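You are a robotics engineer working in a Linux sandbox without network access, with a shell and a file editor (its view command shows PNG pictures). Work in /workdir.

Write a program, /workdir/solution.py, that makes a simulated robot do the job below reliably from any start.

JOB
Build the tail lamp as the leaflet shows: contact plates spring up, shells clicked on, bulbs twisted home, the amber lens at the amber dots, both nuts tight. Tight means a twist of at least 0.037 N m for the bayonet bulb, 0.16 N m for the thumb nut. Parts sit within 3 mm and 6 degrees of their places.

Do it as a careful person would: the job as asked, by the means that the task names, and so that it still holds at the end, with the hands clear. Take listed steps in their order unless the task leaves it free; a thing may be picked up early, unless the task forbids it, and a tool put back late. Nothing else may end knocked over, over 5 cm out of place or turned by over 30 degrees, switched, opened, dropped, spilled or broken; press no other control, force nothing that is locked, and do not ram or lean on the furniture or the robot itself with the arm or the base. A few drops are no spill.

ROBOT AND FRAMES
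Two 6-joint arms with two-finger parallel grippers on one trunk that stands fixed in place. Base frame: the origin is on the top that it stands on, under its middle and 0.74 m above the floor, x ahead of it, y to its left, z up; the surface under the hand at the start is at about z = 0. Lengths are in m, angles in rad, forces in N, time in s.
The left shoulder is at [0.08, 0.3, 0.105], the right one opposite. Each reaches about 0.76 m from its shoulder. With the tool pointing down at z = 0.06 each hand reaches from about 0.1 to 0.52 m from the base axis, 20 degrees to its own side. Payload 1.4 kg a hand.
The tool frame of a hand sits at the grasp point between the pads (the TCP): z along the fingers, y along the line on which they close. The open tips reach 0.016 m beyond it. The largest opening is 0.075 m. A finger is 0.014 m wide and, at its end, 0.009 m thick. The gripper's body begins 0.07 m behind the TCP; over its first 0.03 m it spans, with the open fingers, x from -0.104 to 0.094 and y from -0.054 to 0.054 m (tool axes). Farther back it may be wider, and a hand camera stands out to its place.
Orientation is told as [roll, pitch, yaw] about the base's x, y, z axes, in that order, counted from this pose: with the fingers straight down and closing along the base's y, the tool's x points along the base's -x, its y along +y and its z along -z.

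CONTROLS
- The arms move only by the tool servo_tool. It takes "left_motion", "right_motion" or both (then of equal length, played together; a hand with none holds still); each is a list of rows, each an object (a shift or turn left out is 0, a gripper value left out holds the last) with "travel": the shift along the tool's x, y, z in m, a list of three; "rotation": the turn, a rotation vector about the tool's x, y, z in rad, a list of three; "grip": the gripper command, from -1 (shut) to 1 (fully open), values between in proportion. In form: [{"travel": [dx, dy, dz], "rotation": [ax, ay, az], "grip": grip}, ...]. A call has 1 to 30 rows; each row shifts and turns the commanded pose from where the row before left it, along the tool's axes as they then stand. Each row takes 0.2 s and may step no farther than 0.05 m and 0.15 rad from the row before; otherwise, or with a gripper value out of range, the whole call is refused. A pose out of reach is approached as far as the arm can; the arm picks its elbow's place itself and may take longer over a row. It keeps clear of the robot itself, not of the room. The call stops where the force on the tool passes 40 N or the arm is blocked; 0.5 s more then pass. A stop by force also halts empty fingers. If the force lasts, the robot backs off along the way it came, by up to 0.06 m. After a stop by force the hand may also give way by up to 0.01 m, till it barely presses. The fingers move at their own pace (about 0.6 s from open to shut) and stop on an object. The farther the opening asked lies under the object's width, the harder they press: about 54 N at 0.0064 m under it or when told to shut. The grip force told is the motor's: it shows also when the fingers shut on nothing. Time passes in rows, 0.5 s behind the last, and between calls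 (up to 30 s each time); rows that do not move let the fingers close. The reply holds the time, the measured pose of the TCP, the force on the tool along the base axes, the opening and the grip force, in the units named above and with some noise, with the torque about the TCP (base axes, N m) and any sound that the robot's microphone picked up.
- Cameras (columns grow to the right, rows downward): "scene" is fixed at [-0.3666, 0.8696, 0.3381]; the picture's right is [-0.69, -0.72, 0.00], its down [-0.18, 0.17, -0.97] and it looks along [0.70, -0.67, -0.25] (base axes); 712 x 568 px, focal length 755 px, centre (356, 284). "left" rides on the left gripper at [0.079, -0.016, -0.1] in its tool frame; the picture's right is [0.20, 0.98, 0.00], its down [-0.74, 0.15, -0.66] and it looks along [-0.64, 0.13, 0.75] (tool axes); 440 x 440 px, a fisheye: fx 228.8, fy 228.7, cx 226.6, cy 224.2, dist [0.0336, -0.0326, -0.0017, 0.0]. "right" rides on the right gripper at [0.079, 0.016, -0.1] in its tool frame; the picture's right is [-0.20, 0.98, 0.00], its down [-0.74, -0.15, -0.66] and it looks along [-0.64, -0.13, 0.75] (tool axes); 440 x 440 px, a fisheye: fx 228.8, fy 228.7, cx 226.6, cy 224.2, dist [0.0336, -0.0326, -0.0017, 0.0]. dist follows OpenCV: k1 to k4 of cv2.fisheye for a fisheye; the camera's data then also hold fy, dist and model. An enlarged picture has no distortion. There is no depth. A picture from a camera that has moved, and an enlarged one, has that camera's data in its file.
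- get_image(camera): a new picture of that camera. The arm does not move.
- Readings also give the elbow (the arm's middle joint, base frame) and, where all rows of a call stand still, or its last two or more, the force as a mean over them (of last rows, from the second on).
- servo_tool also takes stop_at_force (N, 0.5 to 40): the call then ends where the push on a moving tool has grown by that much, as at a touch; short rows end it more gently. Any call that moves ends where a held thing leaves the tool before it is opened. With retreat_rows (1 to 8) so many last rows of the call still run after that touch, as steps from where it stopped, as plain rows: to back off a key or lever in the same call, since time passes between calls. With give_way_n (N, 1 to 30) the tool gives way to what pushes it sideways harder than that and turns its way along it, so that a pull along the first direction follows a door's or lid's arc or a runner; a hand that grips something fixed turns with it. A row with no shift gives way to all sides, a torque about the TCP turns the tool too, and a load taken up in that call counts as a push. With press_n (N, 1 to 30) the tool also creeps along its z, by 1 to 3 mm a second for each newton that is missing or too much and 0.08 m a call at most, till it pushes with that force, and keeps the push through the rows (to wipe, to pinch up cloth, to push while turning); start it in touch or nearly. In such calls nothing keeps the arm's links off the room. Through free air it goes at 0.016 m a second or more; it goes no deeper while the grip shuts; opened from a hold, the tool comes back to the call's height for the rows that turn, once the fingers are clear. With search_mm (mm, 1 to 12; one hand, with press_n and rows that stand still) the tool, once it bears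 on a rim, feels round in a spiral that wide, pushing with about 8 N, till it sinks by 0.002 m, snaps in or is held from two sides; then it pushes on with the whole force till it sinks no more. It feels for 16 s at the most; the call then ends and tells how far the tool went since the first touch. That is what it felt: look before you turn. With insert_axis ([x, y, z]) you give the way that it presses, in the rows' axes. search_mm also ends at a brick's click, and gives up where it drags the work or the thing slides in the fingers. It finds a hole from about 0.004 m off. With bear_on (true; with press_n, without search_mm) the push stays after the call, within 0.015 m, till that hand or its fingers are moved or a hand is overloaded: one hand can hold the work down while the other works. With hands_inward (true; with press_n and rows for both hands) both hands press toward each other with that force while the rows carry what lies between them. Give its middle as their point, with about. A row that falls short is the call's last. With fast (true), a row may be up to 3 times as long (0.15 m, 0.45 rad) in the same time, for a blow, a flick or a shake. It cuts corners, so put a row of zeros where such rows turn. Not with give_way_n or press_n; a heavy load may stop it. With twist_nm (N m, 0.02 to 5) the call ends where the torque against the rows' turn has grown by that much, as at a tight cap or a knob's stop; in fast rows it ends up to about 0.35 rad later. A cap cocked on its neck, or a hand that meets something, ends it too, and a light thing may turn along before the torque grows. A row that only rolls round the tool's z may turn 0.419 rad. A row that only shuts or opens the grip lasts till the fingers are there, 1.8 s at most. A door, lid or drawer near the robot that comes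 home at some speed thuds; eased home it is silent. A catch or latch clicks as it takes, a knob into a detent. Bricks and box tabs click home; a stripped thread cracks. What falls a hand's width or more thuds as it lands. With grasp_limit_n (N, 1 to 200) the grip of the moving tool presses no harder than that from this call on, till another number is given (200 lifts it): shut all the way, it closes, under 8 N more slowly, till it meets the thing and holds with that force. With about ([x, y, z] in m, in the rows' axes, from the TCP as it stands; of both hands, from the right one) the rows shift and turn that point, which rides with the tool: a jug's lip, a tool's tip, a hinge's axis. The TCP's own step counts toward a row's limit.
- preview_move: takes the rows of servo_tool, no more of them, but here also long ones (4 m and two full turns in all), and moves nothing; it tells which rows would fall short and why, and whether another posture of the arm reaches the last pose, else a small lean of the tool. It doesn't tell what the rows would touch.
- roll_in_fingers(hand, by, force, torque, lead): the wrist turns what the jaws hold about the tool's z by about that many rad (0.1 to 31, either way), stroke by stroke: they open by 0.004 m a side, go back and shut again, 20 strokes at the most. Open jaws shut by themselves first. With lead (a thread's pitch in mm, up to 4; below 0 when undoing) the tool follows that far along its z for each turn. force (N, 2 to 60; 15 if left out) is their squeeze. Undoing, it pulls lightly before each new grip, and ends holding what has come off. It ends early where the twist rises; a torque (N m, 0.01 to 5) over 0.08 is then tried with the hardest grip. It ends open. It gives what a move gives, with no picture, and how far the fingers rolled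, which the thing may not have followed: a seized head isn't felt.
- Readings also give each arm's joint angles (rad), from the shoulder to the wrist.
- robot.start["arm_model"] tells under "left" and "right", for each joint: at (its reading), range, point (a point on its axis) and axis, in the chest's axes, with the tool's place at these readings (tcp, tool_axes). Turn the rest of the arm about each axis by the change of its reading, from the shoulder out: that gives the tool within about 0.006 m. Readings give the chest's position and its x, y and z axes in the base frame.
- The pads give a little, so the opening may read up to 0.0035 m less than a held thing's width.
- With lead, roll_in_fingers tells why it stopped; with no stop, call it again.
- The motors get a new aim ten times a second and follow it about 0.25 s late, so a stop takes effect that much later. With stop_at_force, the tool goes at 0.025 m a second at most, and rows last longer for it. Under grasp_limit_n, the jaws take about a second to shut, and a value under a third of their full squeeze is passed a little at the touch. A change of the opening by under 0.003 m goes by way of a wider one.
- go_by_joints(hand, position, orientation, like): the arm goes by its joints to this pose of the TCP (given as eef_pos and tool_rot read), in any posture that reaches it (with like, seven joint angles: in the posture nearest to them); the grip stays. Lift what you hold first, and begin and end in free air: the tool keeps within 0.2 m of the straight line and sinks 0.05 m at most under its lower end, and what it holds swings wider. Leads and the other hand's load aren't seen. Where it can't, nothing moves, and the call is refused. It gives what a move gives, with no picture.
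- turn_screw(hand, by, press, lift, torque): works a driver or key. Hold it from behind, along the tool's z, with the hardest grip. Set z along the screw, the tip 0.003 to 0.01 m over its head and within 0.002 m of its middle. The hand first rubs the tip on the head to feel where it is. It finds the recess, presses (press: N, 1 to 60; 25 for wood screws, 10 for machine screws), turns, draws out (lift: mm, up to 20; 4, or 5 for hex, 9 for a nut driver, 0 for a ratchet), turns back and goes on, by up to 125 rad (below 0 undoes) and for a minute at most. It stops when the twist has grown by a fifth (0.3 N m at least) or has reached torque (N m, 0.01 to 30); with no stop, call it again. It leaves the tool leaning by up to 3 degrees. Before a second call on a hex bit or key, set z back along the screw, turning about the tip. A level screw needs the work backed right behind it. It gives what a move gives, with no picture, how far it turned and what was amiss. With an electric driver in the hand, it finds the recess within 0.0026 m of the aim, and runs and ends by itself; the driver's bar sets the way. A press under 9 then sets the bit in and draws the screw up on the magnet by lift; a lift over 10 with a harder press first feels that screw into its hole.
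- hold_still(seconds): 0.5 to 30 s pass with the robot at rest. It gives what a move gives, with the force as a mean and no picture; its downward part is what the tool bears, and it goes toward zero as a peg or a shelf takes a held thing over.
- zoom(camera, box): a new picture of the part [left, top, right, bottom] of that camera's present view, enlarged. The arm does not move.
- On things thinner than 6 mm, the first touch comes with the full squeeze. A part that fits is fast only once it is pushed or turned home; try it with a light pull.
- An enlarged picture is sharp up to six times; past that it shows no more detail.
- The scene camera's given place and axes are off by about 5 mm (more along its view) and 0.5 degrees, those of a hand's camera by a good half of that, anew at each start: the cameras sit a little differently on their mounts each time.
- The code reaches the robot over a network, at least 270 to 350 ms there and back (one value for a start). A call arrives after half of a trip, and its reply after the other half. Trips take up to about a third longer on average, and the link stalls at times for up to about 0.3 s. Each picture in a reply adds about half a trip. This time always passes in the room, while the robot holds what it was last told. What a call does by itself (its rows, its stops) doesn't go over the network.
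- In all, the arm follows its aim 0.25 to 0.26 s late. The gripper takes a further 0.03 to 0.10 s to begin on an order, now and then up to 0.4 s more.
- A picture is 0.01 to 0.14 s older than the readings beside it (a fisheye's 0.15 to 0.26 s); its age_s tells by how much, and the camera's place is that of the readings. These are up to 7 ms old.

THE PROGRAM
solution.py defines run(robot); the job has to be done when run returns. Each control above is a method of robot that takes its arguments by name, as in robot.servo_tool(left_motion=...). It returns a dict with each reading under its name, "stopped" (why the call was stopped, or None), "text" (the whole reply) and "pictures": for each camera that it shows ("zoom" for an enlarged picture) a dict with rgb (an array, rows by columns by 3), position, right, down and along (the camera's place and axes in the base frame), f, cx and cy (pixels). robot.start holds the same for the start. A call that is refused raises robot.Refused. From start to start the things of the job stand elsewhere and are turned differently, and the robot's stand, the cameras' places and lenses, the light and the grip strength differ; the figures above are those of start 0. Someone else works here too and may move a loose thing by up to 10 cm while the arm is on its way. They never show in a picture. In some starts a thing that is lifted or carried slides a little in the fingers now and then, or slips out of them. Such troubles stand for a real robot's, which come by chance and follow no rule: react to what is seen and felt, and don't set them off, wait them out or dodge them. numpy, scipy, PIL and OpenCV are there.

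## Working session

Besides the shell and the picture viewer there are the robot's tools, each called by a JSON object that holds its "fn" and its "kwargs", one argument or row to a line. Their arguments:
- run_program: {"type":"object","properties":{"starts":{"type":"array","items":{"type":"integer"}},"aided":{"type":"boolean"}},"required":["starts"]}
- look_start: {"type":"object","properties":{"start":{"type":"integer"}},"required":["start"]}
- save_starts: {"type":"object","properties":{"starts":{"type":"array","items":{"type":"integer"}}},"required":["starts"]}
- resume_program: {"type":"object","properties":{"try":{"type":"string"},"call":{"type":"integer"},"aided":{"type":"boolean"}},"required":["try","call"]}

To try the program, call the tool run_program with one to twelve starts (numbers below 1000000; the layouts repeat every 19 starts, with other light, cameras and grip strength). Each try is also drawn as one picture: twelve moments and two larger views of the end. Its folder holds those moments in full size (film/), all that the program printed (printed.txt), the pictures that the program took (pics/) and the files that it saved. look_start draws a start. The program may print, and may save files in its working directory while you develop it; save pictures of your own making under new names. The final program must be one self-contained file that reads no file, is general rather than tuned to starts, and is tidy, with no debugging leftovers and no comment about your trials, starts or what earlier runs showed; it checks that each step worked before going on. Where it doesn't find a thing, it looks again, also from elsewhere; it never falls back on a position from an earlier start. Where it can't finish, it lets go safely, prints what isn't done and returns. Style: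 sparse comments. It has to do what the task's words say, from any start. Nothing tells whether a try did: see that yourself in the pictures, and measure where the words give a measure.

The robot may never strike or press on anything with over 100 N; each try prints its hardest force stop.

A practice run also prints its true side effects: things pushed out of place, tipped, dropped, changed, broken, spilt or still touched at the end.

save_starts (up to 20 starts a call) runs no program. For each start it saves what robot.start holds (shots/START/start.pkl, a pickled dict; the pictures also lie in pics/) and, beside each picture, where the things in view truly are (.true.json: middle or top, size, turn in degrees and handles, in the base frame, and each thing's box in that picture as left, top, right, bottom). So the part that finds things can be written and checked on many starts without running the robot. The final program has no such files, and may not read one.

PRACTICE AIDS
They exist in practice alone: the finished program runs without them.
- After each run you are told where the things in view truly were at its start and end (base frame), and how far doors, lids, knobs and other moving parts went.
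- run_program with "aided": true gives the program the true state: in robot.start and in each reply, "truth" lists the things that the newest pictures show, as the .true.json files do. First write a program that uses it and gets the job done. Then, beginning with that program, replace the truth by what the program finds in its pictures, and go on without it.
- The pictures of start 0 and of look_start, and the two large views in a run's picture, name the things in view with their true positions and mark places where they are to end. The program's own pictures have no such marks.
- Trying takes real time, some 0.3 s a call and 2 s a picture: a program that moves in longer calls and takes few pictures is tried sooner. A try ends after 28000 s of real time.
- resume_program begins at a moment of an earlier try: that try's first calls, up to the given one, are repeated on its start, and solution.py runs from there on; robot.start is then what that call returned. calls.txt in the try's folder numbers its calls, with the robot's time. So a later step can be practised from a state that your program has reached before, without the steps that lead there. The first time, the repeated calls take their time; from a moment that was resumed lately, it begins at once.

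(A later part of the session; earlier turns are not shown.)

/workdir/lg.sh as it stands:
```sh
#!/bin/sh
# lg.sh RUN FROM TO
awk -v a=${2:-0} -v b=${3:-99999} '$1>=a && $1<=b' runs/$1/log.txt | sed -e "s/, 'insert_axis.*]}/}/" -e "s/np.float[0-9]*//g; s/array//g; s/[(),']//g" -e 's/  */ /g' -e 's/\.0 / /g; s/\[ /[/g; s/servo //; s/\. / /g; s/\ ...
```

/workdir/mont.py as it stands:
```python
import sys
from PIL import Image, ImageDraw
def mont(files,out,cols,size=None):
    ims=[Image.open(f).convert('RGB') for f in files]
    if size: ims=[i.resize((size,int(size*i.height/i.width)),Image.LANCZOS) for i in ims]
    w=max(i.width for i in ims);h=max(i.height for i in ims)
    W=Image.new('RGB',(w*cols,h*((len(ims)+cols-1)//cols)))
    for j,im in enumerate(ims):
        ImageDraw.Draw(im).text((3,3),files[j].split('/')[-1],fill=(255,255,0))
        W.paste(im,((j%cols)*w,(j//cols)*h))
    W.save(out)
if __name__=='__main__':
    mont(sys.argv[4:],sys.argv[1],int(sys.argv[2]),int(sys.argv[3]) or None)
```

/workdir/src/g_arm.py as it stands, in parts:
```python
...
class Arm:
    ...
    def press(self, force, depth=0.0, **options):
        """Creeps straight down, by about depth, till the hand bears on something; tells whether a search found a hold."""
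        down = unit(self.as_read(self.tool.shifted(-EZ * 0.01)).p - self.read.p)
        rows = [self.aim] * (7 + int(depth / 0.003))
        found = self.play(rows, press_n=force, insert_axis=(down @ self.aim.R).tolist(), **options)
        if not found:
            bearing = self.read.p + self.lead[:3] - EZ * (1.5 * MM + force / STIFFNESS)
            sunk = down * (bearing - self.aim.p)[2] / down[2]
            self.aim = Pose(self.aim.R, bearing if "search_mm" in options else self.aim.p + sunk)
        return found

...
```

```bash
cd /workdir && W=420 ./lg.sh 026_start10 46 50; echo; W=330 ./lg.sh 026_start3 278 282; echo; W=200 ./lg.sh 026_start7 108 120; cat src/k_examine.py
```

```text
46 fit Bezel 0.98 299 [443.6 -236.6 12.4] d [-0.4 -2.6 -1.6 -0.4 0.3 0.4]
46 [bezel 1 443 -236 lens 0.55 468 276 lens 0.75 477 572 lens 0.67 576 410 shell 0.92 369 340 shell 0.89 337 469 shell 0.89 249 387 bulb 0.83 198 23 nut 0.91 321 -180 nut 0.83 243 -61 bulb 0.7 312 -274 bulb 0.83 199 -129 plate 0.9 194 394 plate 0.73 221 491 plate 0.73 136 270 plate 0.5 756 -264]
46 == checkpoint survey cpu 12
46 ## examine contact plate [136.3 270.8 3 ] 0.73
47 r 17 t121 [241.8 -375.1 131.6] F [3 -1 2] w75 
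48 l 17 t126 [181.1 273.7 101.4] F [3 2 2] w75 ["left hand out of reach approached as far as the arm can: row 14 row 14: the arm would meet the robots body; short by 0.012 m and 0.07 rad"]
48 FAILED in examine the left hand did not get where it was sent
48 ## examine contact plate [136.3 270.8 3 ] 0.73
49 l 6 t128 [180.8 273.7 101.2] F [2 0 0] w75 ["left hand out of reach approached as far as the arm can: row 1 row 1: the arm would meet the robots body; short by 0.01 m and 0.017 rad"]
49 FAILED in examine the left hand did not get where it was sent
49 ## examine contact plate [136.3 270.8 3 ] 0.73
50 l 6 t130 [180.7 273.7 101.2] F [2 1 1] w75 ["left hand out of reach approached as far as the arm can: row 1 row 1: the arm would meet the robots body; short by 0.009 m and 0.017 rad"]
50 FAILED in examine the left hand did not get where it was sent
50 ## examine contact plate [136.3 270.8 3 ] 0.73

278 l 3 t702 [267.2 272.9 45.3] F [-6 -5 -4] w22.5 
278 FAILED in run the thumb nut does not go into its place
278 ## recover
279 l 30 t709 [281.5 246.5 149.7] F [4 -1 1] w16.6 stopped in row 23 left hand: the force on the tool passed its limit at 44 N the readings are from after the stop; the commanded pose is now the measured one 
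279 FAILED in put_down the left hand did not get where it was sent
280 l 1 t711 [279.6 249 148.2] F [3 -2 3] w30.6 [left hand out of reach approached as far as the arm can: row 1 row 1: joint 4 at its end 1 is at the shoulder; short by 0 m and 0.052 rad heard: thud]
280 FAILED in recover the left hand did not get where it was sent
280 ## examine thumb nut [285.8 251.8 7.6] 1.00
281 l 13 t713 [279.6 249 148.1] F [4 -2 2] w75.1 [left hand out of reach approached as far as the arm can: row 1 row 1: joint 4 at its end 1 is at the shoulder; short by 0.016 m and 0.087 rad]
281 FAILED in examine the left hand did not get where it was sent
281 ## examine thumb nut [285.8 251.8 7.6] 1.00
282 l 13 t715 [279.5 249 148.1] F [3 -2 1] w75.1 [left hand out of reach approached as far as the arm can: row 1 row 1: joint 4 at its end 1 is at the shoulder; short by 0.007 m and 0.087 rad]
282 FAILED in examine the left hand did not get where it was sent
282 ## examine thumb nut [285.8 251.8 7.6] 1.00

108 fit lens 0.48 70 [543.9 33.5 -4.7] d [-3.4 5.8 -4.7 0.2 -0.7 -0 ]
108 fit lens 0.26 36 [586.8 31.9 25.3] d [5 2.8 -1.4 -0 0.1 -0 ]
108 fit lens 0.27 44 [533.2 49.2 22.5] d [-4.1 1.7 -4.1 -0.1 -0.1 2.8]
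108 fit lens 0.33 57 [521.5 28.8 23.2] d [-1.7 -0.3 -3.4 0.1 0.5 0.4]
108 fit lens 0.22 41 [580.9 44.6 22.2] d [7 1.8 -4.4 0.6 -0.5 2.5]
108 fit lens 0.20 27 [587.3 37.3 27 ] d [8.5 0.9 0.4 0 -0 -2.7]
108 recognised white lens 0.48 [543.9 33.5 -4.7] 0
109 l 26 t269 [498 35.9 103.3] F [-4 2 1] w75 
111 fit lens 0.62 87 [538.1 43.8 -1.2] d [9.1 3.9 -1.2 0.4 -0.2 0 ]
111 fit lens 0.25 36 [560 50 28.8] d [-3.6 -0.2 2.2 -0 0.1 0.6]
111 fit lens 0.33 55 [516.4 29.6 31.2] d [8.4 2.4 4.6 -0.3 0.5 0.1]
111 fit lens 0.30 43 [558.3 53.9 29 ] d [-2.3 -3.6 2.4 -0.1 0.1 -2.1]
111 fit lens 0.32 55 [513.7 38.1 28.5] d [8.7 3.6 1.8 0 -0.2 -1.5]
111 fit lens 0.28 41 [563.7 41.8 26.2] d [-1 -0.5 -0.4 -0 0.1 0.4]
111 recognised white lens 0.62 [538.1 43.8 -1.2] 0
111 ## take white lens [538.1 43.8 30.6] tilt 0 right cost 4.3 lean 37 final
112 l 16 t281 [233.7 341.4 125.7] F [4 1 2] w75 
113 r 26 t289 [534.6 45.4 97.1] F [-10 -8 -2] w67 
114 fit lens 0.24 35 [545.2 33.1 -5.1] d [7.1 -10.8 -5.1 -0.4 0.4 -0.2]
114 FAILED in take the white lens is not where it was
114 ## recover
115 r 1 t292 [535.9 47 98.1] F [-6 -5 -2] w75.1 
116 r 3 t293 [536.3 48.4 100.2] F [-9 -7 -3] w75.1 
116 ## examine white lens [538.1 43.8 30.6] 1.00
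117 r 26 t301 [128.6 -487.9 125.8] F [2 -3 2] w75.1 
118 l 19 t307 [509.6 48.5 107 ] F [-8 5 -2] w75 
120 fit lens 0.10 14 [579.4 -14.5 0.1] d [-1.1 1.2 0.1 -0 0.1 -0 ]
120 fit lens 0.25 36 [625.3 -32.6 30.5] d [5.1 -7.9 3.8 -0 0.2 5.7]
120 fit lens 0.21 30 [621.3 -27.2 27.8] d [2.1 -10.4 1.1 0 -0.1 1.1]
120 fit lens 0.15 28 [561.4 -44.1 25.7] d [0.9 -11.6 -1 0 -0.1 -2.9]
120 fit lens 0.15 21 [619.6 -18.8 31.6] d [3.5 -9.4 5 -0.1 0.1 -1.1]
120 fit lens 0.19 28 [625.8 -38.4 29.8] d [6.7 -5.9 3.2 0 0.1 -0.1]
120 recognised white lens 0.25 [625.3 -32.6 30.5] 96
# ---------------------------------------------------------------- recognising a part from close by

def plate_guesses(view, dark, place):
    """The poses that put three of a contact plate's rivets on copper spots and explain its black disc best."""
    size = view.scale(place) * MM
    inside = cv2.morphologyEx(np.uint8(dark & (view.hidden == 0)), cv2.MORPH_OPEN, disc(1.5 * size))
    inside = cv2.erode(cv2.dilate(inside, disc(9 * size)), disc(11 * size))
    warmth = (view.smooth[..., 0] - view.smooth[..., 2]) * inside
    copper = cv2.GaussianBlur(warmth, (0, 0), 1.2 * size) - cv2.GaussianBlur(warmth, (0, 0), 2.6 * size)
    spots = np.argwhere((copper == cv2.dilate(copper, disc(6 * size))) & (copper > 0.5))[:, ::-1]
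    spots = spots[norm(spots - view.pixels(place)) < 18 * size]
    spots = spots[np.argsort(-copper[spots[:, 1], spots[:, 0]])[:6]]
    if len(spots) < 3:
        return []
    frame = turn_onto(EZ, place - view.pose.p)
    rays = view.rays(spots) @ frame
    seen = np.array(list(itertools.combinations(rays[:, :2] / rays[:, 2:], 3)))
    triples = np.array(list(itertools.permutations(PLATE.rivets * MM + EZ, 3)))
    affine = np.linalg.solve(triples[:, None], seen).reshape(-1, 3, 2)
    _, stretch, axes = np.linalg.svd(affine[:, :2].transpose(0, 2, 1))
    distance = 1 / stretch[:, :1]
    slant = axes[:, 1] * np.sqrt(1 - (stretch[:, 1:] * distance) ** 2 + 1e-9)
    xy = np.concatenate([np.dstack([affine[:, :2] * distance[..., None], k * slant]) for k in (-1, 1)])
    R = frame @ np.dstack([xy[:, 0], xy[:, 1], np.cross(xy[:, 0], xy[:, 1])])
    face = view.pose.p + np.tile(np.c_[affine[:, 2] * distance, distance], (2, 1)) @ frame.T
    up = R[..., 2] @ frame[:, 2] < 0
    poses = Pose(R, face - R[..., 2] * 4 * MM * up[:, None])

    def seen_at(image, points, origins):
        return sample(np.float32(image), view.pixels(points * MM @ R.transpose(0, 2, 1) + origins[:, None])).mean(1)
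    score = (2 * seen_at(np.clip(copper / copper.max() * 2, -1, 1), PLATE.rivets, face) + seen_at(dark, spokes(24) * 12, face)
             - seen_at(dark, spokes(24) * 16, poses.p + R[..., 2] * 2 * MM) - (np.abs(face[:, 2] - 0.012) > 0.03))
    guesses = []
    for i in np.argsort(-score)[:80]:
        if len(guesses) < 14 and all(norm(poses[i].minus(other)[3:]) > 10 * DEG for other in guesses):
            guesses.append(poses[i])
    return guesses + [Pose(turn_onto(pose.z, EZ) @ pose.R, pose.p) for pose in guesses if pose.z[2] > 0.8][:3]


def round_guesses(view, kind, place):
    """The poses in which a turned part may stand or lie where a blob of its colour is seen."""
    lying = [spin.R @ rot(EY * kind.lying * DEG) for spin in turns(24)]
    poses = [resting(kind.model, R) for R in [np.eye(3), rot(EX * np.pi)] + lying]
    coloured = EZ * 9 * MM if kind is LIGHT else kind.model.middle
    return [pose.shifted(flat(view.on_plane(view.pixels(place), pose(coloured)[2]) - pose(coloured))) for pose in poses]


def merit(fit):
    return fit.count * (1.5 - 0.5 / max(fit.share, 0.01)) * (1.25 if fit.pose.z[2] > 0.7 else 1)


def recognise(view, table, blob):
    """The kind and the fit that explain a close view of a blob best."""
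    size = view.scale(blob.place) * MM
    if blob.shade == CONTACT.shade:
        guesses = plate_guesses(view, shades(view, table)["dark"], blob.place)
        for _ in range(2):
            fits = [(CONTACT, fit_edges([view], PLATE, pose, spread(8 * MM, 10 * DEG), 1.5 * size)) for pose in guesses]
            guesses = [fit.pose for _, fit in sorted(fits, key=lambda pair: -merit(pair[1]))[:6]]
    else:
        guesses = [(kind, pose) for kind in KINDS if kind.shade == blob.shade for pose in round_guesses(view, kind, blob.place)]
        scores = [slide_edges(view, kind.model, pose, 9 * size, 0.6 * size)[1] + (pose.z[2] > 0.9) for kind, pose in guesses]
        fits = []
        for kind, pose in [guesses[i] for i in np.argsort(scores)[::-1][:6]]:
            sway = 1 * DEG + 6 * DEG * EZ * (abs(pose.z[2]) < 0.9)
            fits.append((kind, locate(view, kind.model, pose, spread([0.01, 0.01, 0.004], sway), 0.01, 0.012)))
    return max(fits, key=lambda pair: merit(pair[1]), default=(None, Fit(None, 0.0, 0, None)))


def sight_thing(arm, thing, across, least=0.42, askew=False):
    """Looks closely at a thing that lies where it is believed, give or take across, and corrects its pose."""
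    view = arm.unblocked(arm.look() if thing.kind is FRAME else arm.zoom(thing.points, across + 4 * MM), thing)
    doubt = arm.belief.doubt(arm.belief.slopes(arm.hand, view.q, lambda x: thing.pose))
    tilt = (0.5 if thing.pose.z[2] > 0.999 and not askew else 3) * DEG
    spin = (0.5 if isinstance(thing.model, Round) and thing.upright else 6) * DEG
    doubt += np.diag([across, across, (3 if askew else 1.5) * MM, tilt, tilt, spin]) ** 2
    fit = locate(view, thing.model, thing.pose, np.linalg.inv(doubt), across, 2 * np.sqrt(doubt[2, 2]))
    if fit.share > least:
        thing.pose = fit.pose
    return fit.share > least


def sight_held(arm, view=None, known=False):
    """Measures how the held thing sits in the fingers, between which it may have slid or swung."""
    thing = arm.held
    thing.pose = arm.tool @ arm.grasp
    view = arm.unblocked(view or (arm.look() if thing.kind is FRAME else arm.zoom(thing.points, 9 * MM)), thing)
    tool = arm.belief.tool(arm.hand, view.q)
    axes = np.kron(np.eye(2), tool.R)

    def prior(slide, swing):
        return axes @ spread([slide, 0.7 * MM, slide], [1 * DEG, swing, 1 * DEG]) @ axes.T
    best = locate(view, thing.model, tool @ arm.grasp, prior((1 if known else 2.5) * MM, 1.5 * DEG), 4 * MM, 4 * MM)
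    if best.share < 0.6 or thing.kind is FRAME:
        pinch = Pose(p=EZ * 9 * MM)
        for swing in np.radians([0, -5, 5, -10, 10, -18, 18]):
            pose = tool @ pinch @ Pose(rot(EY * swing)) @ pinch.inv @ arm.grasp
            fit = locate(view, thing.model, pose, prior(5 * MM, 4 * DEG), 10 * MM, 5 * MM * (swing == 0))
            if fit.count > 1.1 * best.count and fit.share > best.share:
                best = fit
    if best.share > 0.35:
        arm.grasp, thing.pose = tool.inv @ best.pose, best.pose
    return best.share > 0.35


def unclaimed_blobs(cell, arm, view, thing):
    """Blobs of a thing's colour near where it was that are no other thing's, the nearest first."""
    def claimed(blob):
        gap = min(norm(flat(blob.place - thing.middle)), 0.03)
        return any(norm(flat(blob.place - other.middle)) < gap for other in cell.things
                   if other.kind.shade == blob.shade and other is not thing)
    found = [blob for blob in blobs(view, shades(view, arm.table)) if blob.shade == thing.kind.shade
             and norm(blob.place - thing.middle) < 0.14 and plausible(cell, blob.shade, blob.place) and not claimed(blob)]
    return sorted(found, key=lambda blob: norm(blob.place - thing.middle))


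def examine(cell, thing):
    """Looks at a thing, from several sides if need be, till its kind and pose are sure; forgets it if they are not."""
    used, thing.sure = [], False
    for _ in range(3 if thing.votes > 0.4 else 1):
        arm, tool = cell.viewpoint(thing.middle, 0.08, used)
        cell.engage(arm)
        arm.travel(tool, OPENING)
        used.append(arm.belief.camera(arm.hand, arm.q).p)
        if thing.kind is FRAME:
            thing.sure = sight_thing(arm, thing, 0.03, 0.55)
        else:
            for blob in unclaimed_blobs(cell, arm, arm.unblocked(arm.look(), thing), thing)[:2]:
                view = arm.zoom(blob.place[None], np.hypot(thing.model.radius, thing.model.height / 2) + 0.012)
                kind, fit = recognise(arm.unblocked(view, thing), arm.table, blob)
                if fit.share > 0.5:
                    thing.kind, thing.pose, thing.sure = kind, fit.pose, True
                    break
        if thing.sure:
            if angle(thing.pose.z, EZ) < 6 * DEG:
                thing.pose.R = turn_onto(thing.pose.z, EZ) @ thing.pose.R
            thing.votes = 1.0
            return
    cell.things.remove(thing)
```

```bash
cd /workdir && for s in 0 8 18 17 4; do ./lg.sh 026_start$s | grep -E 'settled|press_n|entered|STUCK' | sed -e 's/contact.plate/plate/; s/socket.shell/shell/; s/ lead.*//; s/stopped in row.*/FOUND/; s/toolx \[[^]]*\]//; s/\[the .*//; s/ [lr] [0-9]* t[0-9]* \[[^ ]* [^ ]* / z/; s/ w[0-9.]*//; s/press_n/p/; s/search_mm/s/; s/settled/S/' | grep -v '{p: 3}' | awk '{printf "%s%s", $0, (/>>/?"\n":" ")}' | sed -e 's/ [0-9]* >>/ >>/; s/  */ /g' -e 's/\(S \[[^ ]* [^ ]* [^ ]*\) [^]]*\]/\1]/' | cut -c1-235 | grep -v 'entered plate'; done
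```

```text
169 S [-0.2 -0.2 1.4] 170 z39.9] F [-3 -1 12] {p: 10} [heard: snap] >> entered shell -66 r est [-0.6 -1.3 13.9] tilt 0 true 0 0 16 15 0
194 S [0 0.1 -0.9] 195 z39 ] F [-1 0 11] {p: 10} [heard: snap] >> entered shell 0 l est [-0.4 0.5 14.4] tilt 1 true 0 0 16 19 0
218 S [-0.2 -0.2 -1.6] 219 z39.4] F [-1 2 13] {p: 10} [heard: snap] >> entered shell 66 l est [-1.2 0.1 14.5] tilt 0 true 0 0 16 67 0
245 S [-0.1 -0.2 -2.1] 246 z74 ] F [2 -2 9] {p: 4} 247 z63.6] F [-1 1 3] {p: 8 s: 3} FOUND >> entered bulb 66 l est [-0.5 1.6 33.6] tilt 1 true 0 0 36 -54 0
286 S [0.2 0.1 1.2] 287 z77.6] F [2 2 5] {p: 4} 288 z66.6] F [-1 0 2] {p: 8 s: 3} FOUND >> entered bulb 0 r est [0.4 1.3 33.9] tilt 1 true 0 0 36 30 0
323 S [-2.3 -1.6 -1.5] 324 z67.8] F [2 4 10] {p: 4} >> entered bulb -66 r est [-0.4 -0.7 35.1] tilt 0 true 0 0 36 169 0
169 S [0.2 -0.1 0.2] 170 z43.5] F [-2 1 14] {p: 10} [heard: snap] >> entered shell -66 r est [-0.7 0.7 14.2] tilt 0 true 0 0 16 8 0
198 S [-0.3 -0.2 -1.5] 199 z38.2] F [-3 -1 9] {p: 10} [heard: snap] >> entered shell 0 r est [-0.6 -0.5 14.9] tilt 0 true 0 0 16 -58 0
224 S [0.7 0 1.6] 225 z36.9] F [-2 2 12] {p: 10} [heard: snap] >> entered shell 66 l est [-1.2 -0.2 12.8] tilt 0 true 0 0 16 49 0
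251 S [-0.3 -0.1 0.1] 252 z67.3] F [0 2 11] {p: 4} >> entered bulb 66 r est [-0 -1 36.1] tilt 0 true 0 0 36 -161 0
305 S [0.1 0.6 0.1] 306 z68.6] F [2 2 9] {p: 4} >> entered bulb 0 r est [-0.6 0.3 35.6] tilt 0 true 0 0 36 -124 0
342 S [-0.3 0.4 -0.3] 343 z75.2] F [-2 1 7] {p: 4} 344 z66.2] F [-1 1 3] {p: 8 s: 3} FOUND >> entered bulb -66 r est [0.2 0.4 34.6] tilt 1 true 0 0 36 -74 0
92 S [0.3 0.7 0.1] 93 z43.7] F [0 -1 6] {p: 4} 94 z43.2] F [-2 2 9] {p: 8 s: 3} >> STUCK plate 0 l est [-0.4 0.3 21.1] tilt 2 true 0 2 22 -119 2
154 S [0.3 0.4 0.5] 155 z38 ] F [-6 6 4] {p: 10} [heard: snap] >> entered shell -66 l est [-0.8 -0.8 15.1] tilt 1 true 0 0 16 124 0
178 S [0.1 -0.1 0.4] 179 z39.7] F [0 -1 10] {p: 10} 180 z38.8] F [0 0 4] {p: 10 s: 3} FOUND >> entered shell 0 l est [-0.9 -0.3 15.3] tilt 1 true 0 0 16 -61 0
203 S [-0.4 0.1 0] 204 z38.2] F [-3 1 9] {p: 10} [heard: snap] >> entered shell 66 l est [-0.1 0.4 14.7] tilt 1 true 0 0 16 -1 0
248 S [0.2 -0.3 -0.2] 249 z75.4] F [0 3 10] {p: 4} 250 z64.5] F [2 1 4] {p: 8 s: 3} FOUND >> entered bulb 66 l est [-1 0.1 33.6] tilt 2 true 0 0 36 -40 0
314 S [-0.3 0.3 -1] 315 z76.8] F [1 2 12] {p: 4} 316 z65.2] F [-2 1 2] {p: 8 s: 3} FOUND >> entered bulb 0 l est [-1.2 0.9 32.4] tilt 1 true 0 0 36 0 0
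373 S [-0.3 0.7 -1.1] 374 z75.4] F [1 1 4] {p: 4} 375 z66.1] F [1 2 3] {p: 8 s: 3} FOUND >> entered bulb -66 l est [-0.6 1 34 ] tilt 1 true 0 0 36 -61 0
149 S [-0.1 -1 0.2] 150 z47.7] F [2 -1 13] {p: 10} 151 z41.1] F [-1 0 2] {p: 10 s: 3} FOUND >> entered shell -66 l est [-0.2 0.3 16 ] tilt 1 true 0 0 16 -31 0
188 S [-0.8 -0.1 -1.8] 189 z46.6] F [2 -1 12] {p: 10} 190 z40.6] F [3 -2 3] {p: 10 s: 3} FOUND >> entered shell 0 l est [-0.7 0.9 15.4] tilt 4 true 0 0 16 54 0
214 S [0.2 -0.3 1.3] 215 z45.8] F [0 1 13] {p: 10} 216 z46 ] F [-3 -3 7] {p: 10 s: 3} >> STUCK shell 66 l est [-2.2 1.2 22 ] tilt 1 true -3 1 23 84 1
224 S [-0.1 0.8 0.5] 225 z45.5] F [-2 1 10] {p: 10} 226 z45.6] F [3 1 11] {p: 10 s: 4} >> STUCK shell 66 l est [-2.3 -0.1 21.8] tilt 3 true -3 1 23 84 0
234 S [0.5 -0.1 -0.7] 235 z38.5] F [5 1 16] {p: 10} [heard: snap] >> entered shell 66 l est [-0 -0.5 14.7] tilt 0 true -1 0 16 84 0
260 S [-0.5 -0.1 -0.4] 261 z78.1] F [0 -1 6] {p: 4} 262 z65.6] F [0 0 8] {p: 8 s: 3} >> STUCK bulb 66 l est [-0.3 -0.5 31.7] tilt 2 true 0 0 36 -163 0
270 S [-1.4 0.1 -0] 271 z81.3] F [-3 1 1] {p: 4} 272 z71.1] F [2 1 3] {p: 8 s: 4} FOUND >> entered bulb 66 l est [-1.7 -0.6 40.3] tilt 1 true 0 -1 42 -160 2
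312 S [0.2 0.6 0.5] 313 z77.4] F [-4 1 1] {p: 4} 314 z65.3] F [0 1 2] {p: 8 s: 3} FOUND >> entered bulb 0 l est [-0.9 0.8 31.2] tilt 1 true 1 0 36 10 0
373 S [-0.2 0.7 1] 374 z78.5] F [0 1 2] {p: 4} 375 z65.5] F [-3 -4 6] {p: 8 s: 3} >> STUCK bulb -66 l est [0.5 2.3 30.1] tilt 4 true 0 0 36 -99 0
383 S [-0.9 2.8 -0.1] 384 z71.5] F [-3 1 3] {p: 4} 385 z70.2] F [6 3 8] {p: 8 s: 4} >> STUCK bulb -66 l est [1.6 -0.4 40 ] tilt 3 true 2 0 41 -98 1
393 S [-3.5 0.2 -0.4] 394 z71.6] F [0 1 5] {p: 4} 395 z71.7] F [4 0 7] {p: 8 s: 5} >> STUCK bulb -66 l est [-5 -4.9 42.1] tilt 1 true -1 0 43 -98 2
423 S [0.5 -0.2 1.8] 424 z86.2] F [1 2 12] {p: 4} 425 z83 ] F [0 -3 7] {p: 8 s: 3} >> STUCK bulb -66 l est [1.3 -1.6 50.8] tilt 3 true 4 6 53 -69 8
433 S [1.4 -0.6 0.4] 434 z81.4] F [2 0 7] {p: 4} 435 z76.3] F [0 0 3] {p: 8 s: 4} FOUND >> STUCK bulb -66 l est [7.5 -1.9 47.5] tilt 5 true 7 5 48 -64 33
443 S [12.3 -0.2 -1.3] 444 z67.6] F [0 0 2] {p: 4} >> entered bulb -66 l est [10.9 -0.5 37.5] tilt 1 true 10 2 52 -28 80
516 S [0.7 0.3 -0.2] 517 z70.1] F [1 0 3] {p: 4} >> entered bulb -66 l est [0.2 0 36.6] tilt 0 true 0 0 36 141 0
```

```bash
cd /workdir && ls runs/026_start7/film | head -20; W=120 ./lg.sh 026_start7 124 183 | grep -v ' fit ' | awk '{print $1,$2,$4,$5,$6,$7,$9,$10,$11}' | tr '\n' ';' | cut -c1-2500
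```

```text
00_0s.png
01_19s.png
02_52s.png
03_81s.png
04_100s.png
05_138s.png
06_167s.png
07_222s.png
08_269s.png
09_326s.png
10_416s.png
11_473s.png
124 ##       ;125 l t331 [322.6 398.4 212.2] [0 -1 -2];127 l t334 [334.8 252.8 213.3] [3 -2 3];129 l t337 [275.1 121.4 215.2] [2 -4 3];131 l t345 [254.1 12.5 178.2] [-4 3 -3];132 l t346 [257.3 10 178.2] [-4 3 -2];134 l t350 [376.5 148.5 177.5] [-5 0 -3];136 l t356 [154.3 181.2 135.8] [3 -2 2];138 l t360 [214.4 295.7 134.8] [-4 1 -2];140 l t362 [234.8 339.7 127.2] [-2 -1 -1];141 r t369 [340 -379.8 220.3] [0 1 -3];143 r t372 [341.8 -227.6 220.6] [-4 -2 -4];145 r t375 [268.5 -97.8 224.4] [1 -1 1];147 r t382 [249.4 12.5 188.2] [-4 -2 -3];148 r t384 [252.7 14.8 188.4] [-1 0 1];150 r t387 [389.4 -123.4 186.5] [-3 0 -3];152 r t393 [154.6 -155.6 133.1] [1 1 0];154 r t397 [234.4 -277.4 133.6] [3 1 1];156 r t402 [127.9 -487.3 128.7] [0 1 0];157 l t406 [409.7 324 179.5] [-5 -3 -3];159 l t412 [234.8 339.7 127.1] [4 1 3];160 r t416 [431 -308.2 188.5] [-5 2 -4];162 r t419 [377.1 -498.6 188.6] [-4 4 -4];164 r t422 [239.1 -628.5 189.1] [-2 6 -3];166 r t430 [4.5 -586.7 221.1] [1 -2 0];168 r t433 [154.4 -576.4 222.1] [3 -3 2];170 r t436 [281.9 -491.1 221.9] [4 -1 3];172 r t442 [186.3 -421.7 133.5] [0 0 1];173 [lens 321 -176 lens 1 -243 bezel 1;173 == survey cpu 69    ;173 ## white lens [507 213.4 0.57  ;174 r t449 [126.4 -488.2 127.4] [1 -3 0];175 l t453 [461.3 235.2 93.5] [-2 1 1];177 recognised lens 0.74 [510.8 218.4 1  ;177 FAILED advance the white lens be reached ;177 ## white lens [510.8 218.4 1.00  ;178 l t462 [471.8 240.1 99.1] [-3 0 7];180 recognised lens 0.75 [510.6 221.7 1  ;180 FAILED advance the white lens be reached ;180 ## white lens [510.6 221.7 1.00  ;181 l t472 [472.7 242.4 99 F [-3 0;183 recognised lens 0.74 [510.1 220.8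 1  ;183 STOPPED white lens     ;
```

View /workdir/runs/026_start7/film.png

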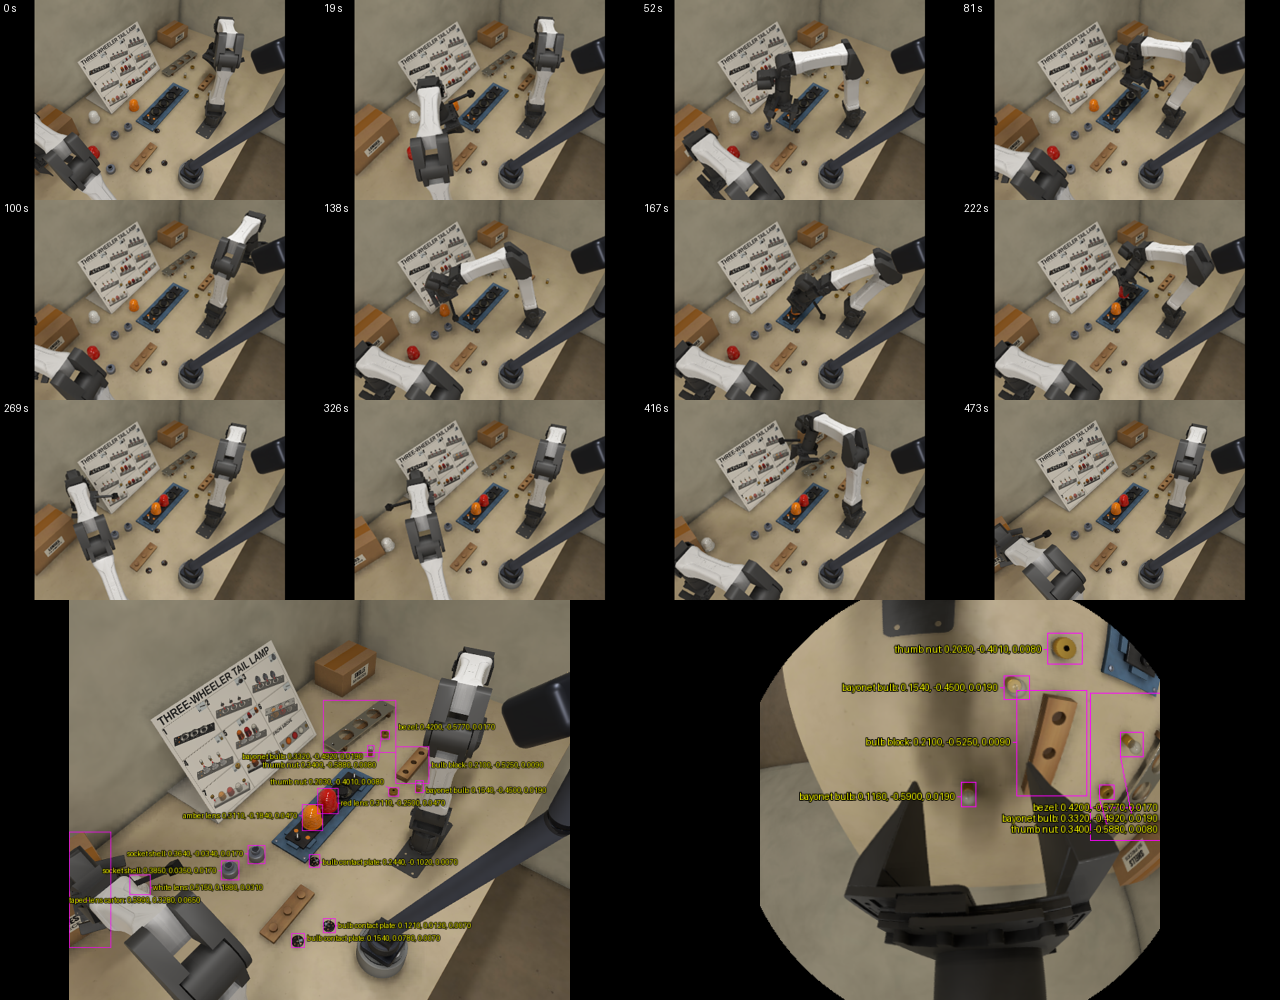

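```bash
cd /workdir/runs/026_start7 && ls pics | grep png | sed -n '52,66p' | tr '\n' ' '; grep -n -E '^(10[4-9]|11[0-9]) ' calls.txt | cut -d: -f2 | tr '\n' ';'
```

```text
133_left.png 134_zoom.png 137_left.png 138_zoom.png 142_zoom.png 148_left.png 149_zoom.png 151_left.png 154_left.png 156_left.png 158_left.png 160_left.png 164_left.png 166_left.png 168_left.png 104 243.6 s get_image;105 249.8 s servo_tool;106 255.7 s servo_tool;107 256.1 s get_image;108 256.7 s zoom;109 268.8 s servo_tool;110 269.2 s get_image;111 269.9 s zoom;112 280.6 s servo_tool;113 288.9 s servo_tool;114 289.4 s zoom;115 291.5 s servo_tool;116 292.9 s servo_tool;117 301.3 s servo_tool;118 306.6 s servo_tool;119 306.9 s get_image;
```

```bash
cd /workdir/runs/026_start7/pics && python3 /workdir/mont.py /tmp/m.png 4 300 133_left.png 137_left.png 142_zoom.png 148_left.png; cat ../../../src/j_survey.py
```

```text
# ---------------------------------------------------------------- surveying the table

TINT = np.array([[1 / 3, 1 / 3, 1 / 3], [-1, 0, 1], [-0.5, 1, -0.5]])
COARSE = GROUND[::2, ::2]

# The least and greatest width (mm) of a blob of each shade, and the height of its middle.
BLOBS = dict(amber=(35, 80, 30), red=(35, 80, 30), white=(35, 80, 30), slate=(22, 52, 20), brass=(7, 32, 9), dark=(13, 36, 5))
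Blob = namedtuple("Blob", "shade place width")

# Swing and posture (degrees) of the left arm from which its camera looks down on the table.
NEAR, MID, FAR = (-10, 99, 96, 0, 0), (-8, 82, 96, 15, 100), (12, 68, 96, -14, -105)
INNER = [(0, *MID), (-30, *MID), (-60, *MID), (-45, *FAR), (-15, *FAR), (-55, *NEAR), (-5, *NEAR)]
OUTER = [(15, *FAR), (45, *FAR), (75, *FAR), (85, *MID), (55, *MID), (25, *MID), (45, *NEAR)]


def disc(size):
    return cv2.getStructuringElement(cv2.MORPH_ELLIPSE, (int(size) | 1,) * 2)


def table_colour(views):
    ground = COARSE[::2, ::2].reshape(-1, 3)
    ground = ground[(np.abs(ground[:, 0] - 0.3) < 0.2) & (np.abs(ground[:, 1]) < 0.45)]
    colours = []
    for view in views:
        u = view.pixels(ground)
        colours.append(sample(view.log, u[view.shows(u) & (norm(ground - view.pose.p) < 0.45)]))
    return np.median(np.vstack(colours) @ TINT.T, 0)


def shades(view, table):
    """Masks of the colours that tell things apart, by lightness, blueness and greenness beyond the table's."""
    tints = np.float32(view.log @ TINT.T - table)
    light, blue, green = cv2.split(tints)
    _, soft_blue, soft_green = cv2.split(cv2.GaussianBlur(tints, (0, 0), 1.2))
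    amber = (blue < -1.1) & (green > 0)
    return dict(amber=amber, red=green < -0.3, brass=(green > 0.09) & (blue < -0.22) & ~amber,
                white=(soft_blue > 0.12) & (soft_blue < 0.29) & (light > -0.25),
                slate=(blue > 0.27) & (blue < 0.6) & (green < 0) & (light > -1),
                dark=(light < -0.75) & (blue > -0.35), jig=blue > 0.6,
                grey=(soft_blue > 0.07) & (soft_blue < 0.3) & (light > -0.9) & (light < 0.1),
                wood=(soft_blue < -0.2) & (np.abs(soft_green) < 0.09),
                table=(soft_blue > -0.15) & (soft_blue < 0.09) & (np.abs(soft_green) < 0.05) & (light > -0.75))


def blobs(view, masks):
    found = []
    for shade, (least, most, z) in BLOBS.items():
        mask = cv2.morphologyEx(np.uint8(masks[shade] & (view.hidden == 0)), cv2.MORPH_CLOSE, disc(5 if shade == "dark" else 3))
        _, _, boxes, centres = cv2.connectedComponentsWithStats(cv2.morphologyEx(mask, cv2.MORPH_OPEN, disc(3)))
        for (x, y, w, h, area), centre in zip(boxes[1:], centres[1:]):
            place = view.on_plane(centre, z * MM)
            size = 1 / view.scale(place) / MM
            width = 2 * np.sqrt(area / np.pi) * size
            if least < width < most and max(w, h) * size < 1.4 * most and norm(place - view.pose.p) < 0.5:
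                found.append(Blob(shade, place, width))
    return found


def from_above(view, images, z):
    """Images of a view laid on the coarse ground grid at a height; zero where the view does not show it."""
    u = view.pixels(COARSE + EZ * z)
    shown = view.shows(u) & (norm(COARSE - view.pose.p) < 0.55)
    return np.array([sample(np.float32(image), u) * shown for image in images])


def best_rectangle(evidence, half):
    """Where a rectangle holds most evidence and its surroundings least: a score and its pose."""
    along = steps(np.hypot(*half) + 0.015, 2 * Room.CELL)
    grid, tries = np.dstack(np.meshgrid(along, along)), []
    for yaw in np.arange(-90, 90, 4) * DEG:
        outside = (np.abs(grid @ rot(EZ * yaw)[:2, :2]) - half).max(-1)
        kernel = np.float32(np.where(outside < 0, 1, -1.0 * (outside < 0.015)))
        score = cv2.filter2D(np.float32(evidence), -1, kernel, borderType=cv2.BORDER_CONSTANT) / (outside < 0).sum()
        tries.append((score.max(), Pose(rot(EZ * yaw), COARSE.reshape(-1, 3)[score.argmax()])))
    return max(tries, key=lambda t: t[0])


def visit(cell, arm, stations):
    """Pictures from those stations that lie within the span of the work."""
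    side, views = np.sign(arm.link.base[1]), []
    low, high = cell.span()
    for station in stations:
        q = np.radians(station) * [side, 1, 1, 1, side, side]
        _, tip, points, axes = arm.link.chain(q)
        ends = np.array([tip, points[4] + 0.06 * axes[4]])[:, 1]
        if station in INNER or (ends.min() - 0.06 > low and ends.max() < high):
            if not views and arm.tool.p[2] < 0.11:
                arm.travel(cell.belief.tool(arm.hand, q), OPENING)
            else:
                arm.follow(np.linspace(arm.q, q, 30), OPENING)
            views.append((arm, arm.look()))
    return views


def find_lamp(cell, views):
    """Finds the blue jig, calibrates both arms on it and tells its ends apart by the amber dots."""
    belief = cell.belief
    maps = []
    for arm, view in views:
        masks = shades(view, arm.table)
        maps.append(from_above(arm.unblocked(view), [np.where(masks["jig"], 1, np.where(masks["dark"], 0.3, -1))], 8 * MM)[0])
    bluest = np.argsort([-(evidence > 0.5).sum() for evidence in maps])[:4]
    _, pose, first = max(((*best_rectangle(maps[i], (0.052, 0.165)), views[i][1]) for i in bluest), key=lambda t: t[0])
    belief.x[:3] = *pose.p[:2], unrot(pose.R)[2]

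    def worth(arm, view):
        return len(in_picture(arm.unblocked(view), LAMP, belief.lamp())[0]) / norm(view.pose.p - belief.lamp().p)
    sighted = []
    for arm, view in sorted(views, key=lambda pair: -worth(*pair) - 1e4 * (pair[1] is first)):
        belief.forget(arm.hand, np.ones(6))
        if worth(arm, view) > 300 and arm.sight_lamp(view, 50):
            sighted.append((arm, view))
    for hand in HANDS:
        belief.forget(hand, np.ones(6))
    if len(sighted) < 2:
        raise Failed("the lamp's back is not to be seen")
    dots = np.array([[(x, k * 108, 16) for x in (-18, 18)] for k in (1, -1)]) * MM
    warmth = []
    for arm, view in sighted:
        view = arm.unblocked(view)
        u = view.pixels(belief.lamp()(dots))
        warmth.append(np.where(view.shows(u), sample(view.log, u) @ TINT[1], np.nan))
    belief.x[2] += np.pi * np.argmin(np.nanmedian(np.array(warmth).transpose(1, 0, 2).reshape(2, -1), 1))


def map_ground(cell, bare, wood):
    """Boards are low; anything wide is taken to be as high as a carton and to rise behind, as the leaflet does."""
    bare, wood = (cv2.resize(np.uint8(mask), Room.SHAPE[::-1], interpolation=cv2.INTER_NEAREST) for mask in (bare, wood))
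    _, labels, boxes, _ = cv2.connectedComponentsWithStats(cv2.morphologyEx(bare, cv2.MORPH_OPEN, disc(5)), connectivity=4)
    cell.bare = labels == 1 + np.argmax(boxes[1:, 4])
    taken = ~cell.bare & ~Room.under(cell.belief.lamp()(block((-60, -175, 0), (60, 175, 0)))) & (GROUND[..., 0] > 0.13)
    wide = cv2.morphologyEx(np.uint8(taken), cv2.MORPH_OPEN, disc(0.095 / Room.CELL))
    for _ in range(7):
        wide = cv2.dilate(wide, np.ones((3, 3))) & taken
    cell.fixtures = np.float32(np.where(wide, 0.135 + Room.CELL * np.cumsum(wide, 1), 0.01 * wood))


def likely_kind(shade, width):
    return THUMB if shade == "brass" and width > 19.5 else next(kind for kind in KINDS if kind.shade == shade)


def plausible(cell, shade, place):
    """Whether a blob may be a loose part rather than a bit of the robot, the lamp or the surroundings."""
    x, y, _ = np.abs(cell.belief.lamp().inv(place))
    low, high = cell.span()
    on_lamp = x < 0.036 and y < 0.146 and (shade == "dark" or min(abs(y - 0.108), y, abs(y - 0.066)) < 0.012 and x < 0.024)
    on_robot = any(Room.under(corners)[Room.index(place)] for corners in cell.robot_parts)
    return not (on_lamp or on_robot) and place[0] > 0.02 and low < place[1] < high and cell.fixtures[Room.index(place)] < 0.1


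def note_blobs(cell, found, seen):
    """Adds a thing for each cluster of blobs that no bigger thing accounts for."""
    clusters = []
    for blob in found:
        near = [c for c in clusters if c[0].shade == blob.shade and norm(np.median([b.place for b in c], 0) - blob.place) < 0.024]
        (near[0] if near else clusters.append([]) or clusters[-1]).append(blob)
    for cluster in sorted(clusters, key=lambda c: (list(BLOBS).index(c[0].shade), -len(c))):
        shade, place = cluster[0].shade, flat(np.median([blob.place for blob in cluster], 0))
        row, column = Room.index(place)
        votes = len(cluster) / (seen[row // 2, column // 2] + 1)
        covered = any(np.min(norm(flat(thing.points - place))) < 0.012 or norm(flat(thing.middle - place)) < 0.03
                      if thing.kind is not FRAME else (np.abs(thing.pose.inv(place))[:2] < (0.045, 0.15)).all()
                      for thing in cell.things)
        if votes > 0.2 and not covered and plausible(cell, shade, place):
            cell.things.append(Thing(likely_kind(shade, np.median([blob.width for blob in cluster])), Pose(p=place), votes))


def note_bezel(cell, views, evidence):
    low, high = cell.span()
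    evidence = evidence * (cell.fixtures[::2, ::2] < 0.05) * (COARSE[..., 0] > 0.1) * (COARSE[..., 1] > low) * (COARSE[..., 1] < high)
    for _ in range(3):
        _, pose = best_rectangle(evidence, (0.029, 0.138))
        evidence[Room.under(pose(block((-40, -150, 0), (40, 150, 0))))[::2, ::2]] = 0
        pose = pose.shifted(EZ * 0.014)
        shown = sorted(views, key=lambda view: -len(in_picture(view, BEZEL, pose)[0]) / norm(view.pose.p - pose.p))
        for view in shown[:3]:
            fit = locate(view, BEZEL, pose, spread([0.02, 0.02, 0.008], [2 * DEG, 2 * DEG, 6 * DEG]), 0.035, 0.01, 6 * DEG)
            if fit.share > 0.55 and fit.count > 100:
                cell.things.append(Thing(FRAME, fit.pose, 1.0))
                return


def survey(cell, first=False):
    """Looks over the whole table with both hands, maps it and notes every loose thing anew."""
    views = []
    for stations in (INNER, OUTER):
        for arm in cell.arms:
            if not first:
                cell.engage(arm)
            views += visit(cell, arm, stations)
        if first and stations is INNER:
            for arm in cell.arms:
                arm.table = table_colour([arm.unblocked(view) for owner, view in views if owner is arm])
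            find_lamp(cell, views)
    cell.things = [thing for thing in cell.things if thing.seat is not None]
    sums, found, clear = 0, [], []
    for arm, view in views:
        masks = shades(view, arm.table)
        clear.append(arm.unblocked(view))
        found += blobs(clear[-1], masks)
        sums += np.vstack([from_above(clear[-1], [masks["table"], masks["wood"], masks["grey"] | True], 0),
                           from_above(clear[-1], [masks["grey"] - 0.5 * masks["table"]], 0.017)])
    table, wood, seen, grey = sums
    if first:
        map_ground(cell, table > 0.35 * seen, wood > 0.5 * seen)
    if not any(thing.kind is FRAME for thing in cell.things):
        note_bezel(cell, clear, grey / np.maximum(seen, 2))
    note_blobs(cell, found, seen)
```

View /tmp/m.png

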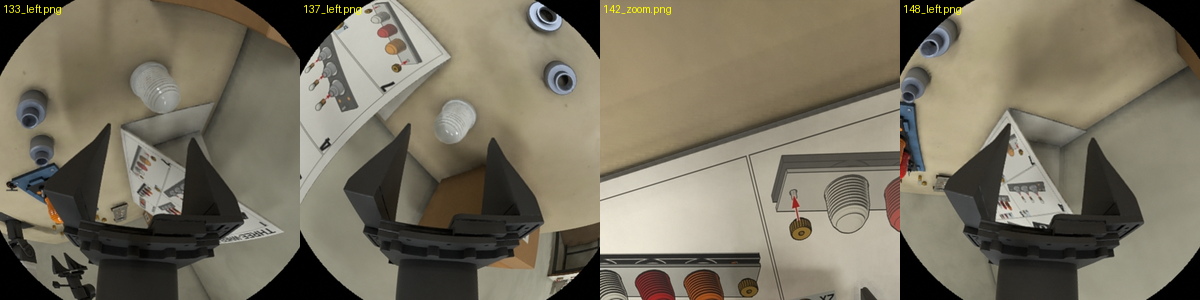

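```bash
cd /workdir && cat dev/dv.py | head -30; cat dev/mock.py; ls runs/026_start7/*.pkl runs/026_start0/*.pkl runs/026_start6/*.pkl runs/026_start10/*.pkl
```

```text
import sys,pickle,glob,json
from PIL import Image
for _f in sorted(glob.glob('/workdir/src/[a-y]_*.py')): exec(compile(open(_f).read(),_f,'exec'))
np.set_printoptions(linewidth=200,suppress=True,precision=2)
def rpy(r): return Rotation.from_euler('xyz',r).as_matrix()@TOOL_DOWN
_M={}
def load(run,name):
    if run not in _M: _M[run]=pickle.load(open(f'/workdir/runs/{run}/meta.pkl','rb'))
    m=_M[run][name];v=View(dict(m,rgb=np.array(Image.open(f'/workdir/runs/{run}/{name}.png').convert('RGB'))));v.st=m['st'];return v
def draw(v,items,k=1.5,gamma=.7,crop=None):
    im=cv2.resize((255*(v.rgb/255)**gamma).astype('uint8'),None,fx=k,fy=k,interpolation=cv2.INTER_CUBIC)
    for it in items:
        U=in_picture(v,*it)[1] if isinstance(it,tuple) else it
        for u in U:
            if np.abs(u).max()<3000: cv2.circle(im,tuple(np.round(((u+.5)*k-.5)*16).astype(int).tolist()),10,(255,0,255),-1,cv2.LINE_AA,4)
    return im
def label(im,t): cv2.putText(im,str(t),(3,14),0,.45,(255,255,0),1,cv2.LINE_AA);return im
def tile(ims,cols,out='/tmp/a.png'):
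    h=max(i.shape[0] for i in ims);w=max(i.shape[1] for i in ims);W=np.zeros((h*((len(ims)+cols-1)//cols),w*cols,3),'uint8')
    for j,i in enumerate(ims): W[j//cols*h:j//cols*h+i.shape[0],j%cols*w:j%cols*w+i.shape[1]]=i
    Image.fromarray(W).save(out)
def calib(make,g,obs,free,sig=1.0,iters=(6,5,4,3,3,2,2),report=True):
    """obs: list of [views,pose,prior,mean]; refines model parameters g[free] by scoring edge offsets."""
    g0=dict(g);g=dict(g)
    for L in iters:
        H=np.eye(len(free))/sig**2;b=np.array([(g0[a]-g[a]) for a in free])/sig**2
        for o in obs:
            views,pose,prior,mean=o[:4];mk=lambda g:make(g,*o[4:]);m=mk(g)
            f=fit_edges(views,m,pose,prior,L,mean);o[1]=pose=f.pose;A=np.zeros((6+len(free),)*2);c=np.zeros(6+len(free));A[:6,:6]=prior;c[:6]=-prior@pose.minus(mean)
            for v in views:
# kinematic dry run of the job logic with vision stubbed out: python3 dev/mock.py START [fail rate] [extra file]
src=open('/workdir/dev/m27.py').read().split("if __name__")[0];exec(src)
st=int(sys.argv[1]);rate=float(sys.argv[2]) if len(sys.argv)>2 else 0;rng=np.random.default_rng(st);cell=world(st)
os.makedirs('/tmp/mock',exist_ok=True);os.chdir('/tmp/mock')
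class Robot:
    class Refused(Exception): pass
    start=start(st).start;t=0
    def __init__(s): s.pose={a.hand:a.read for a in cell.arms};s.w={h:.075 for h in HANDS};s.turned=0
    def reply(s,stopped=None,text=''):
        r=dict(t=s.t,stopped=stopped,text=text)
        for h in HANDS: r.update({h+'_eef_pos':s.pose[h].p,h+'_tool_rot':Rotation.from_matrix(s.pose[h].R@TOOL_DOWN).as_euler('xyz'),h+'_grip_width':s.w[h],h+'_wrist_force':[0,0,0],h+'_ft_torque':[0,0,0]})
        return r
    def get_image(s,**k): return s.reply()
    def servo_tool(s,**k):
        h='left' if 'left_motion' in k else 'right';arm=cell.arms[HANDS.index(h)];assert len(k[h+'_motion'])<=30
        for n,row in enumerate(k[h+'_motion']):
            assert norm(np.array(row['travel']))<=.05 and norm(np.array(row['rotation']))<=.15
            s.pose[h]=s.pose[h]@Pose(rot(row['rotation']),row['travel']);s.t+=.2
            if 'grip' in row: s.w[h]=(row['grip']+1)/2*.075 or max(W[0]-.001,0)
            if 'twist_nm' in k:
                if s.turned>(1.6 if arm.held.kind is LIGHT else 37) and n>1: return s.reply('stopped: the twist grew')
                s.turned+=norm(np.array(row['rotation']))
        s.t+=.85
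        if 'press_n' in k and arm.held:
            s.turned=0;z=(s.pose[h]@arm.grasp).p[2];on=abs(cell.belief.lamp().inv(s.pose[h].p)[0])<.04 and z>.012;stuck=on and rng.random()<rate*4
            s.pose[h]=s.pose[h].shifted(EZ*((arm.held.kind.fitting.bears+.006*stuck if on else z-.006)-z));arm.aim=s.pose[h]
            text='heard: snap' if arm.held.kind is SOCKET and on and not stuck else ''
            return s.reply('it sank',text) if not stuck else s.reply('it sank')
        if rng.random()<rate/8 and arm.held: s.w[h]=0;return s.reply('the held thing left the tool')
        return s.reply()
W=[0];cell.robot=Robot()
def ok(*a,**k): return rng.random()>=rate
Arm.look=Arm.zoom=Arm.unblocked=lambda *a,**k:None;Arm.sight_lamp=Arm.calibrate=Arm.sight_fingers=Arm.view=ok;sight_thing=sight_held=ok
_t=take
def take(c,t,m): W[0]=m.grasp.width;_t(c,t,m)
def examine(c,t): t.sure=True
def survey(c,first=False): pass
_C=Cell
exec(open('/workdir/dev/rec.py').read());cell.start0=None
def Cell(r): return cell
if len(sys.argv)>3: exec(open('/workdir/'+sys.argv[3]).read())
t0=time.time();run(cell.robot);print('calls',N[0],'sim %.0f'%cell.robot.t,'cpu %.0f'%(time.time()-t0))
runs/026_start0/ck_plate-66.pkl
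runs/026_start0/ck_survey.pkl
runs/026_start10/ck_survey.pkl
runs/026_start6/ck_bezel0.pkl
runs/026_start6/ck_lens-66.pkl
runs/026_start6/ck_lens0.pkl
runs/026_start6/ck_lens66.pkl
runs/026_start6/ck_survey.pkl
runs/026_start7/ck_lens0.pkl
runs/026_start7/ck_lens66.pkl
runs/026_start7/ck_survey.pkl
```

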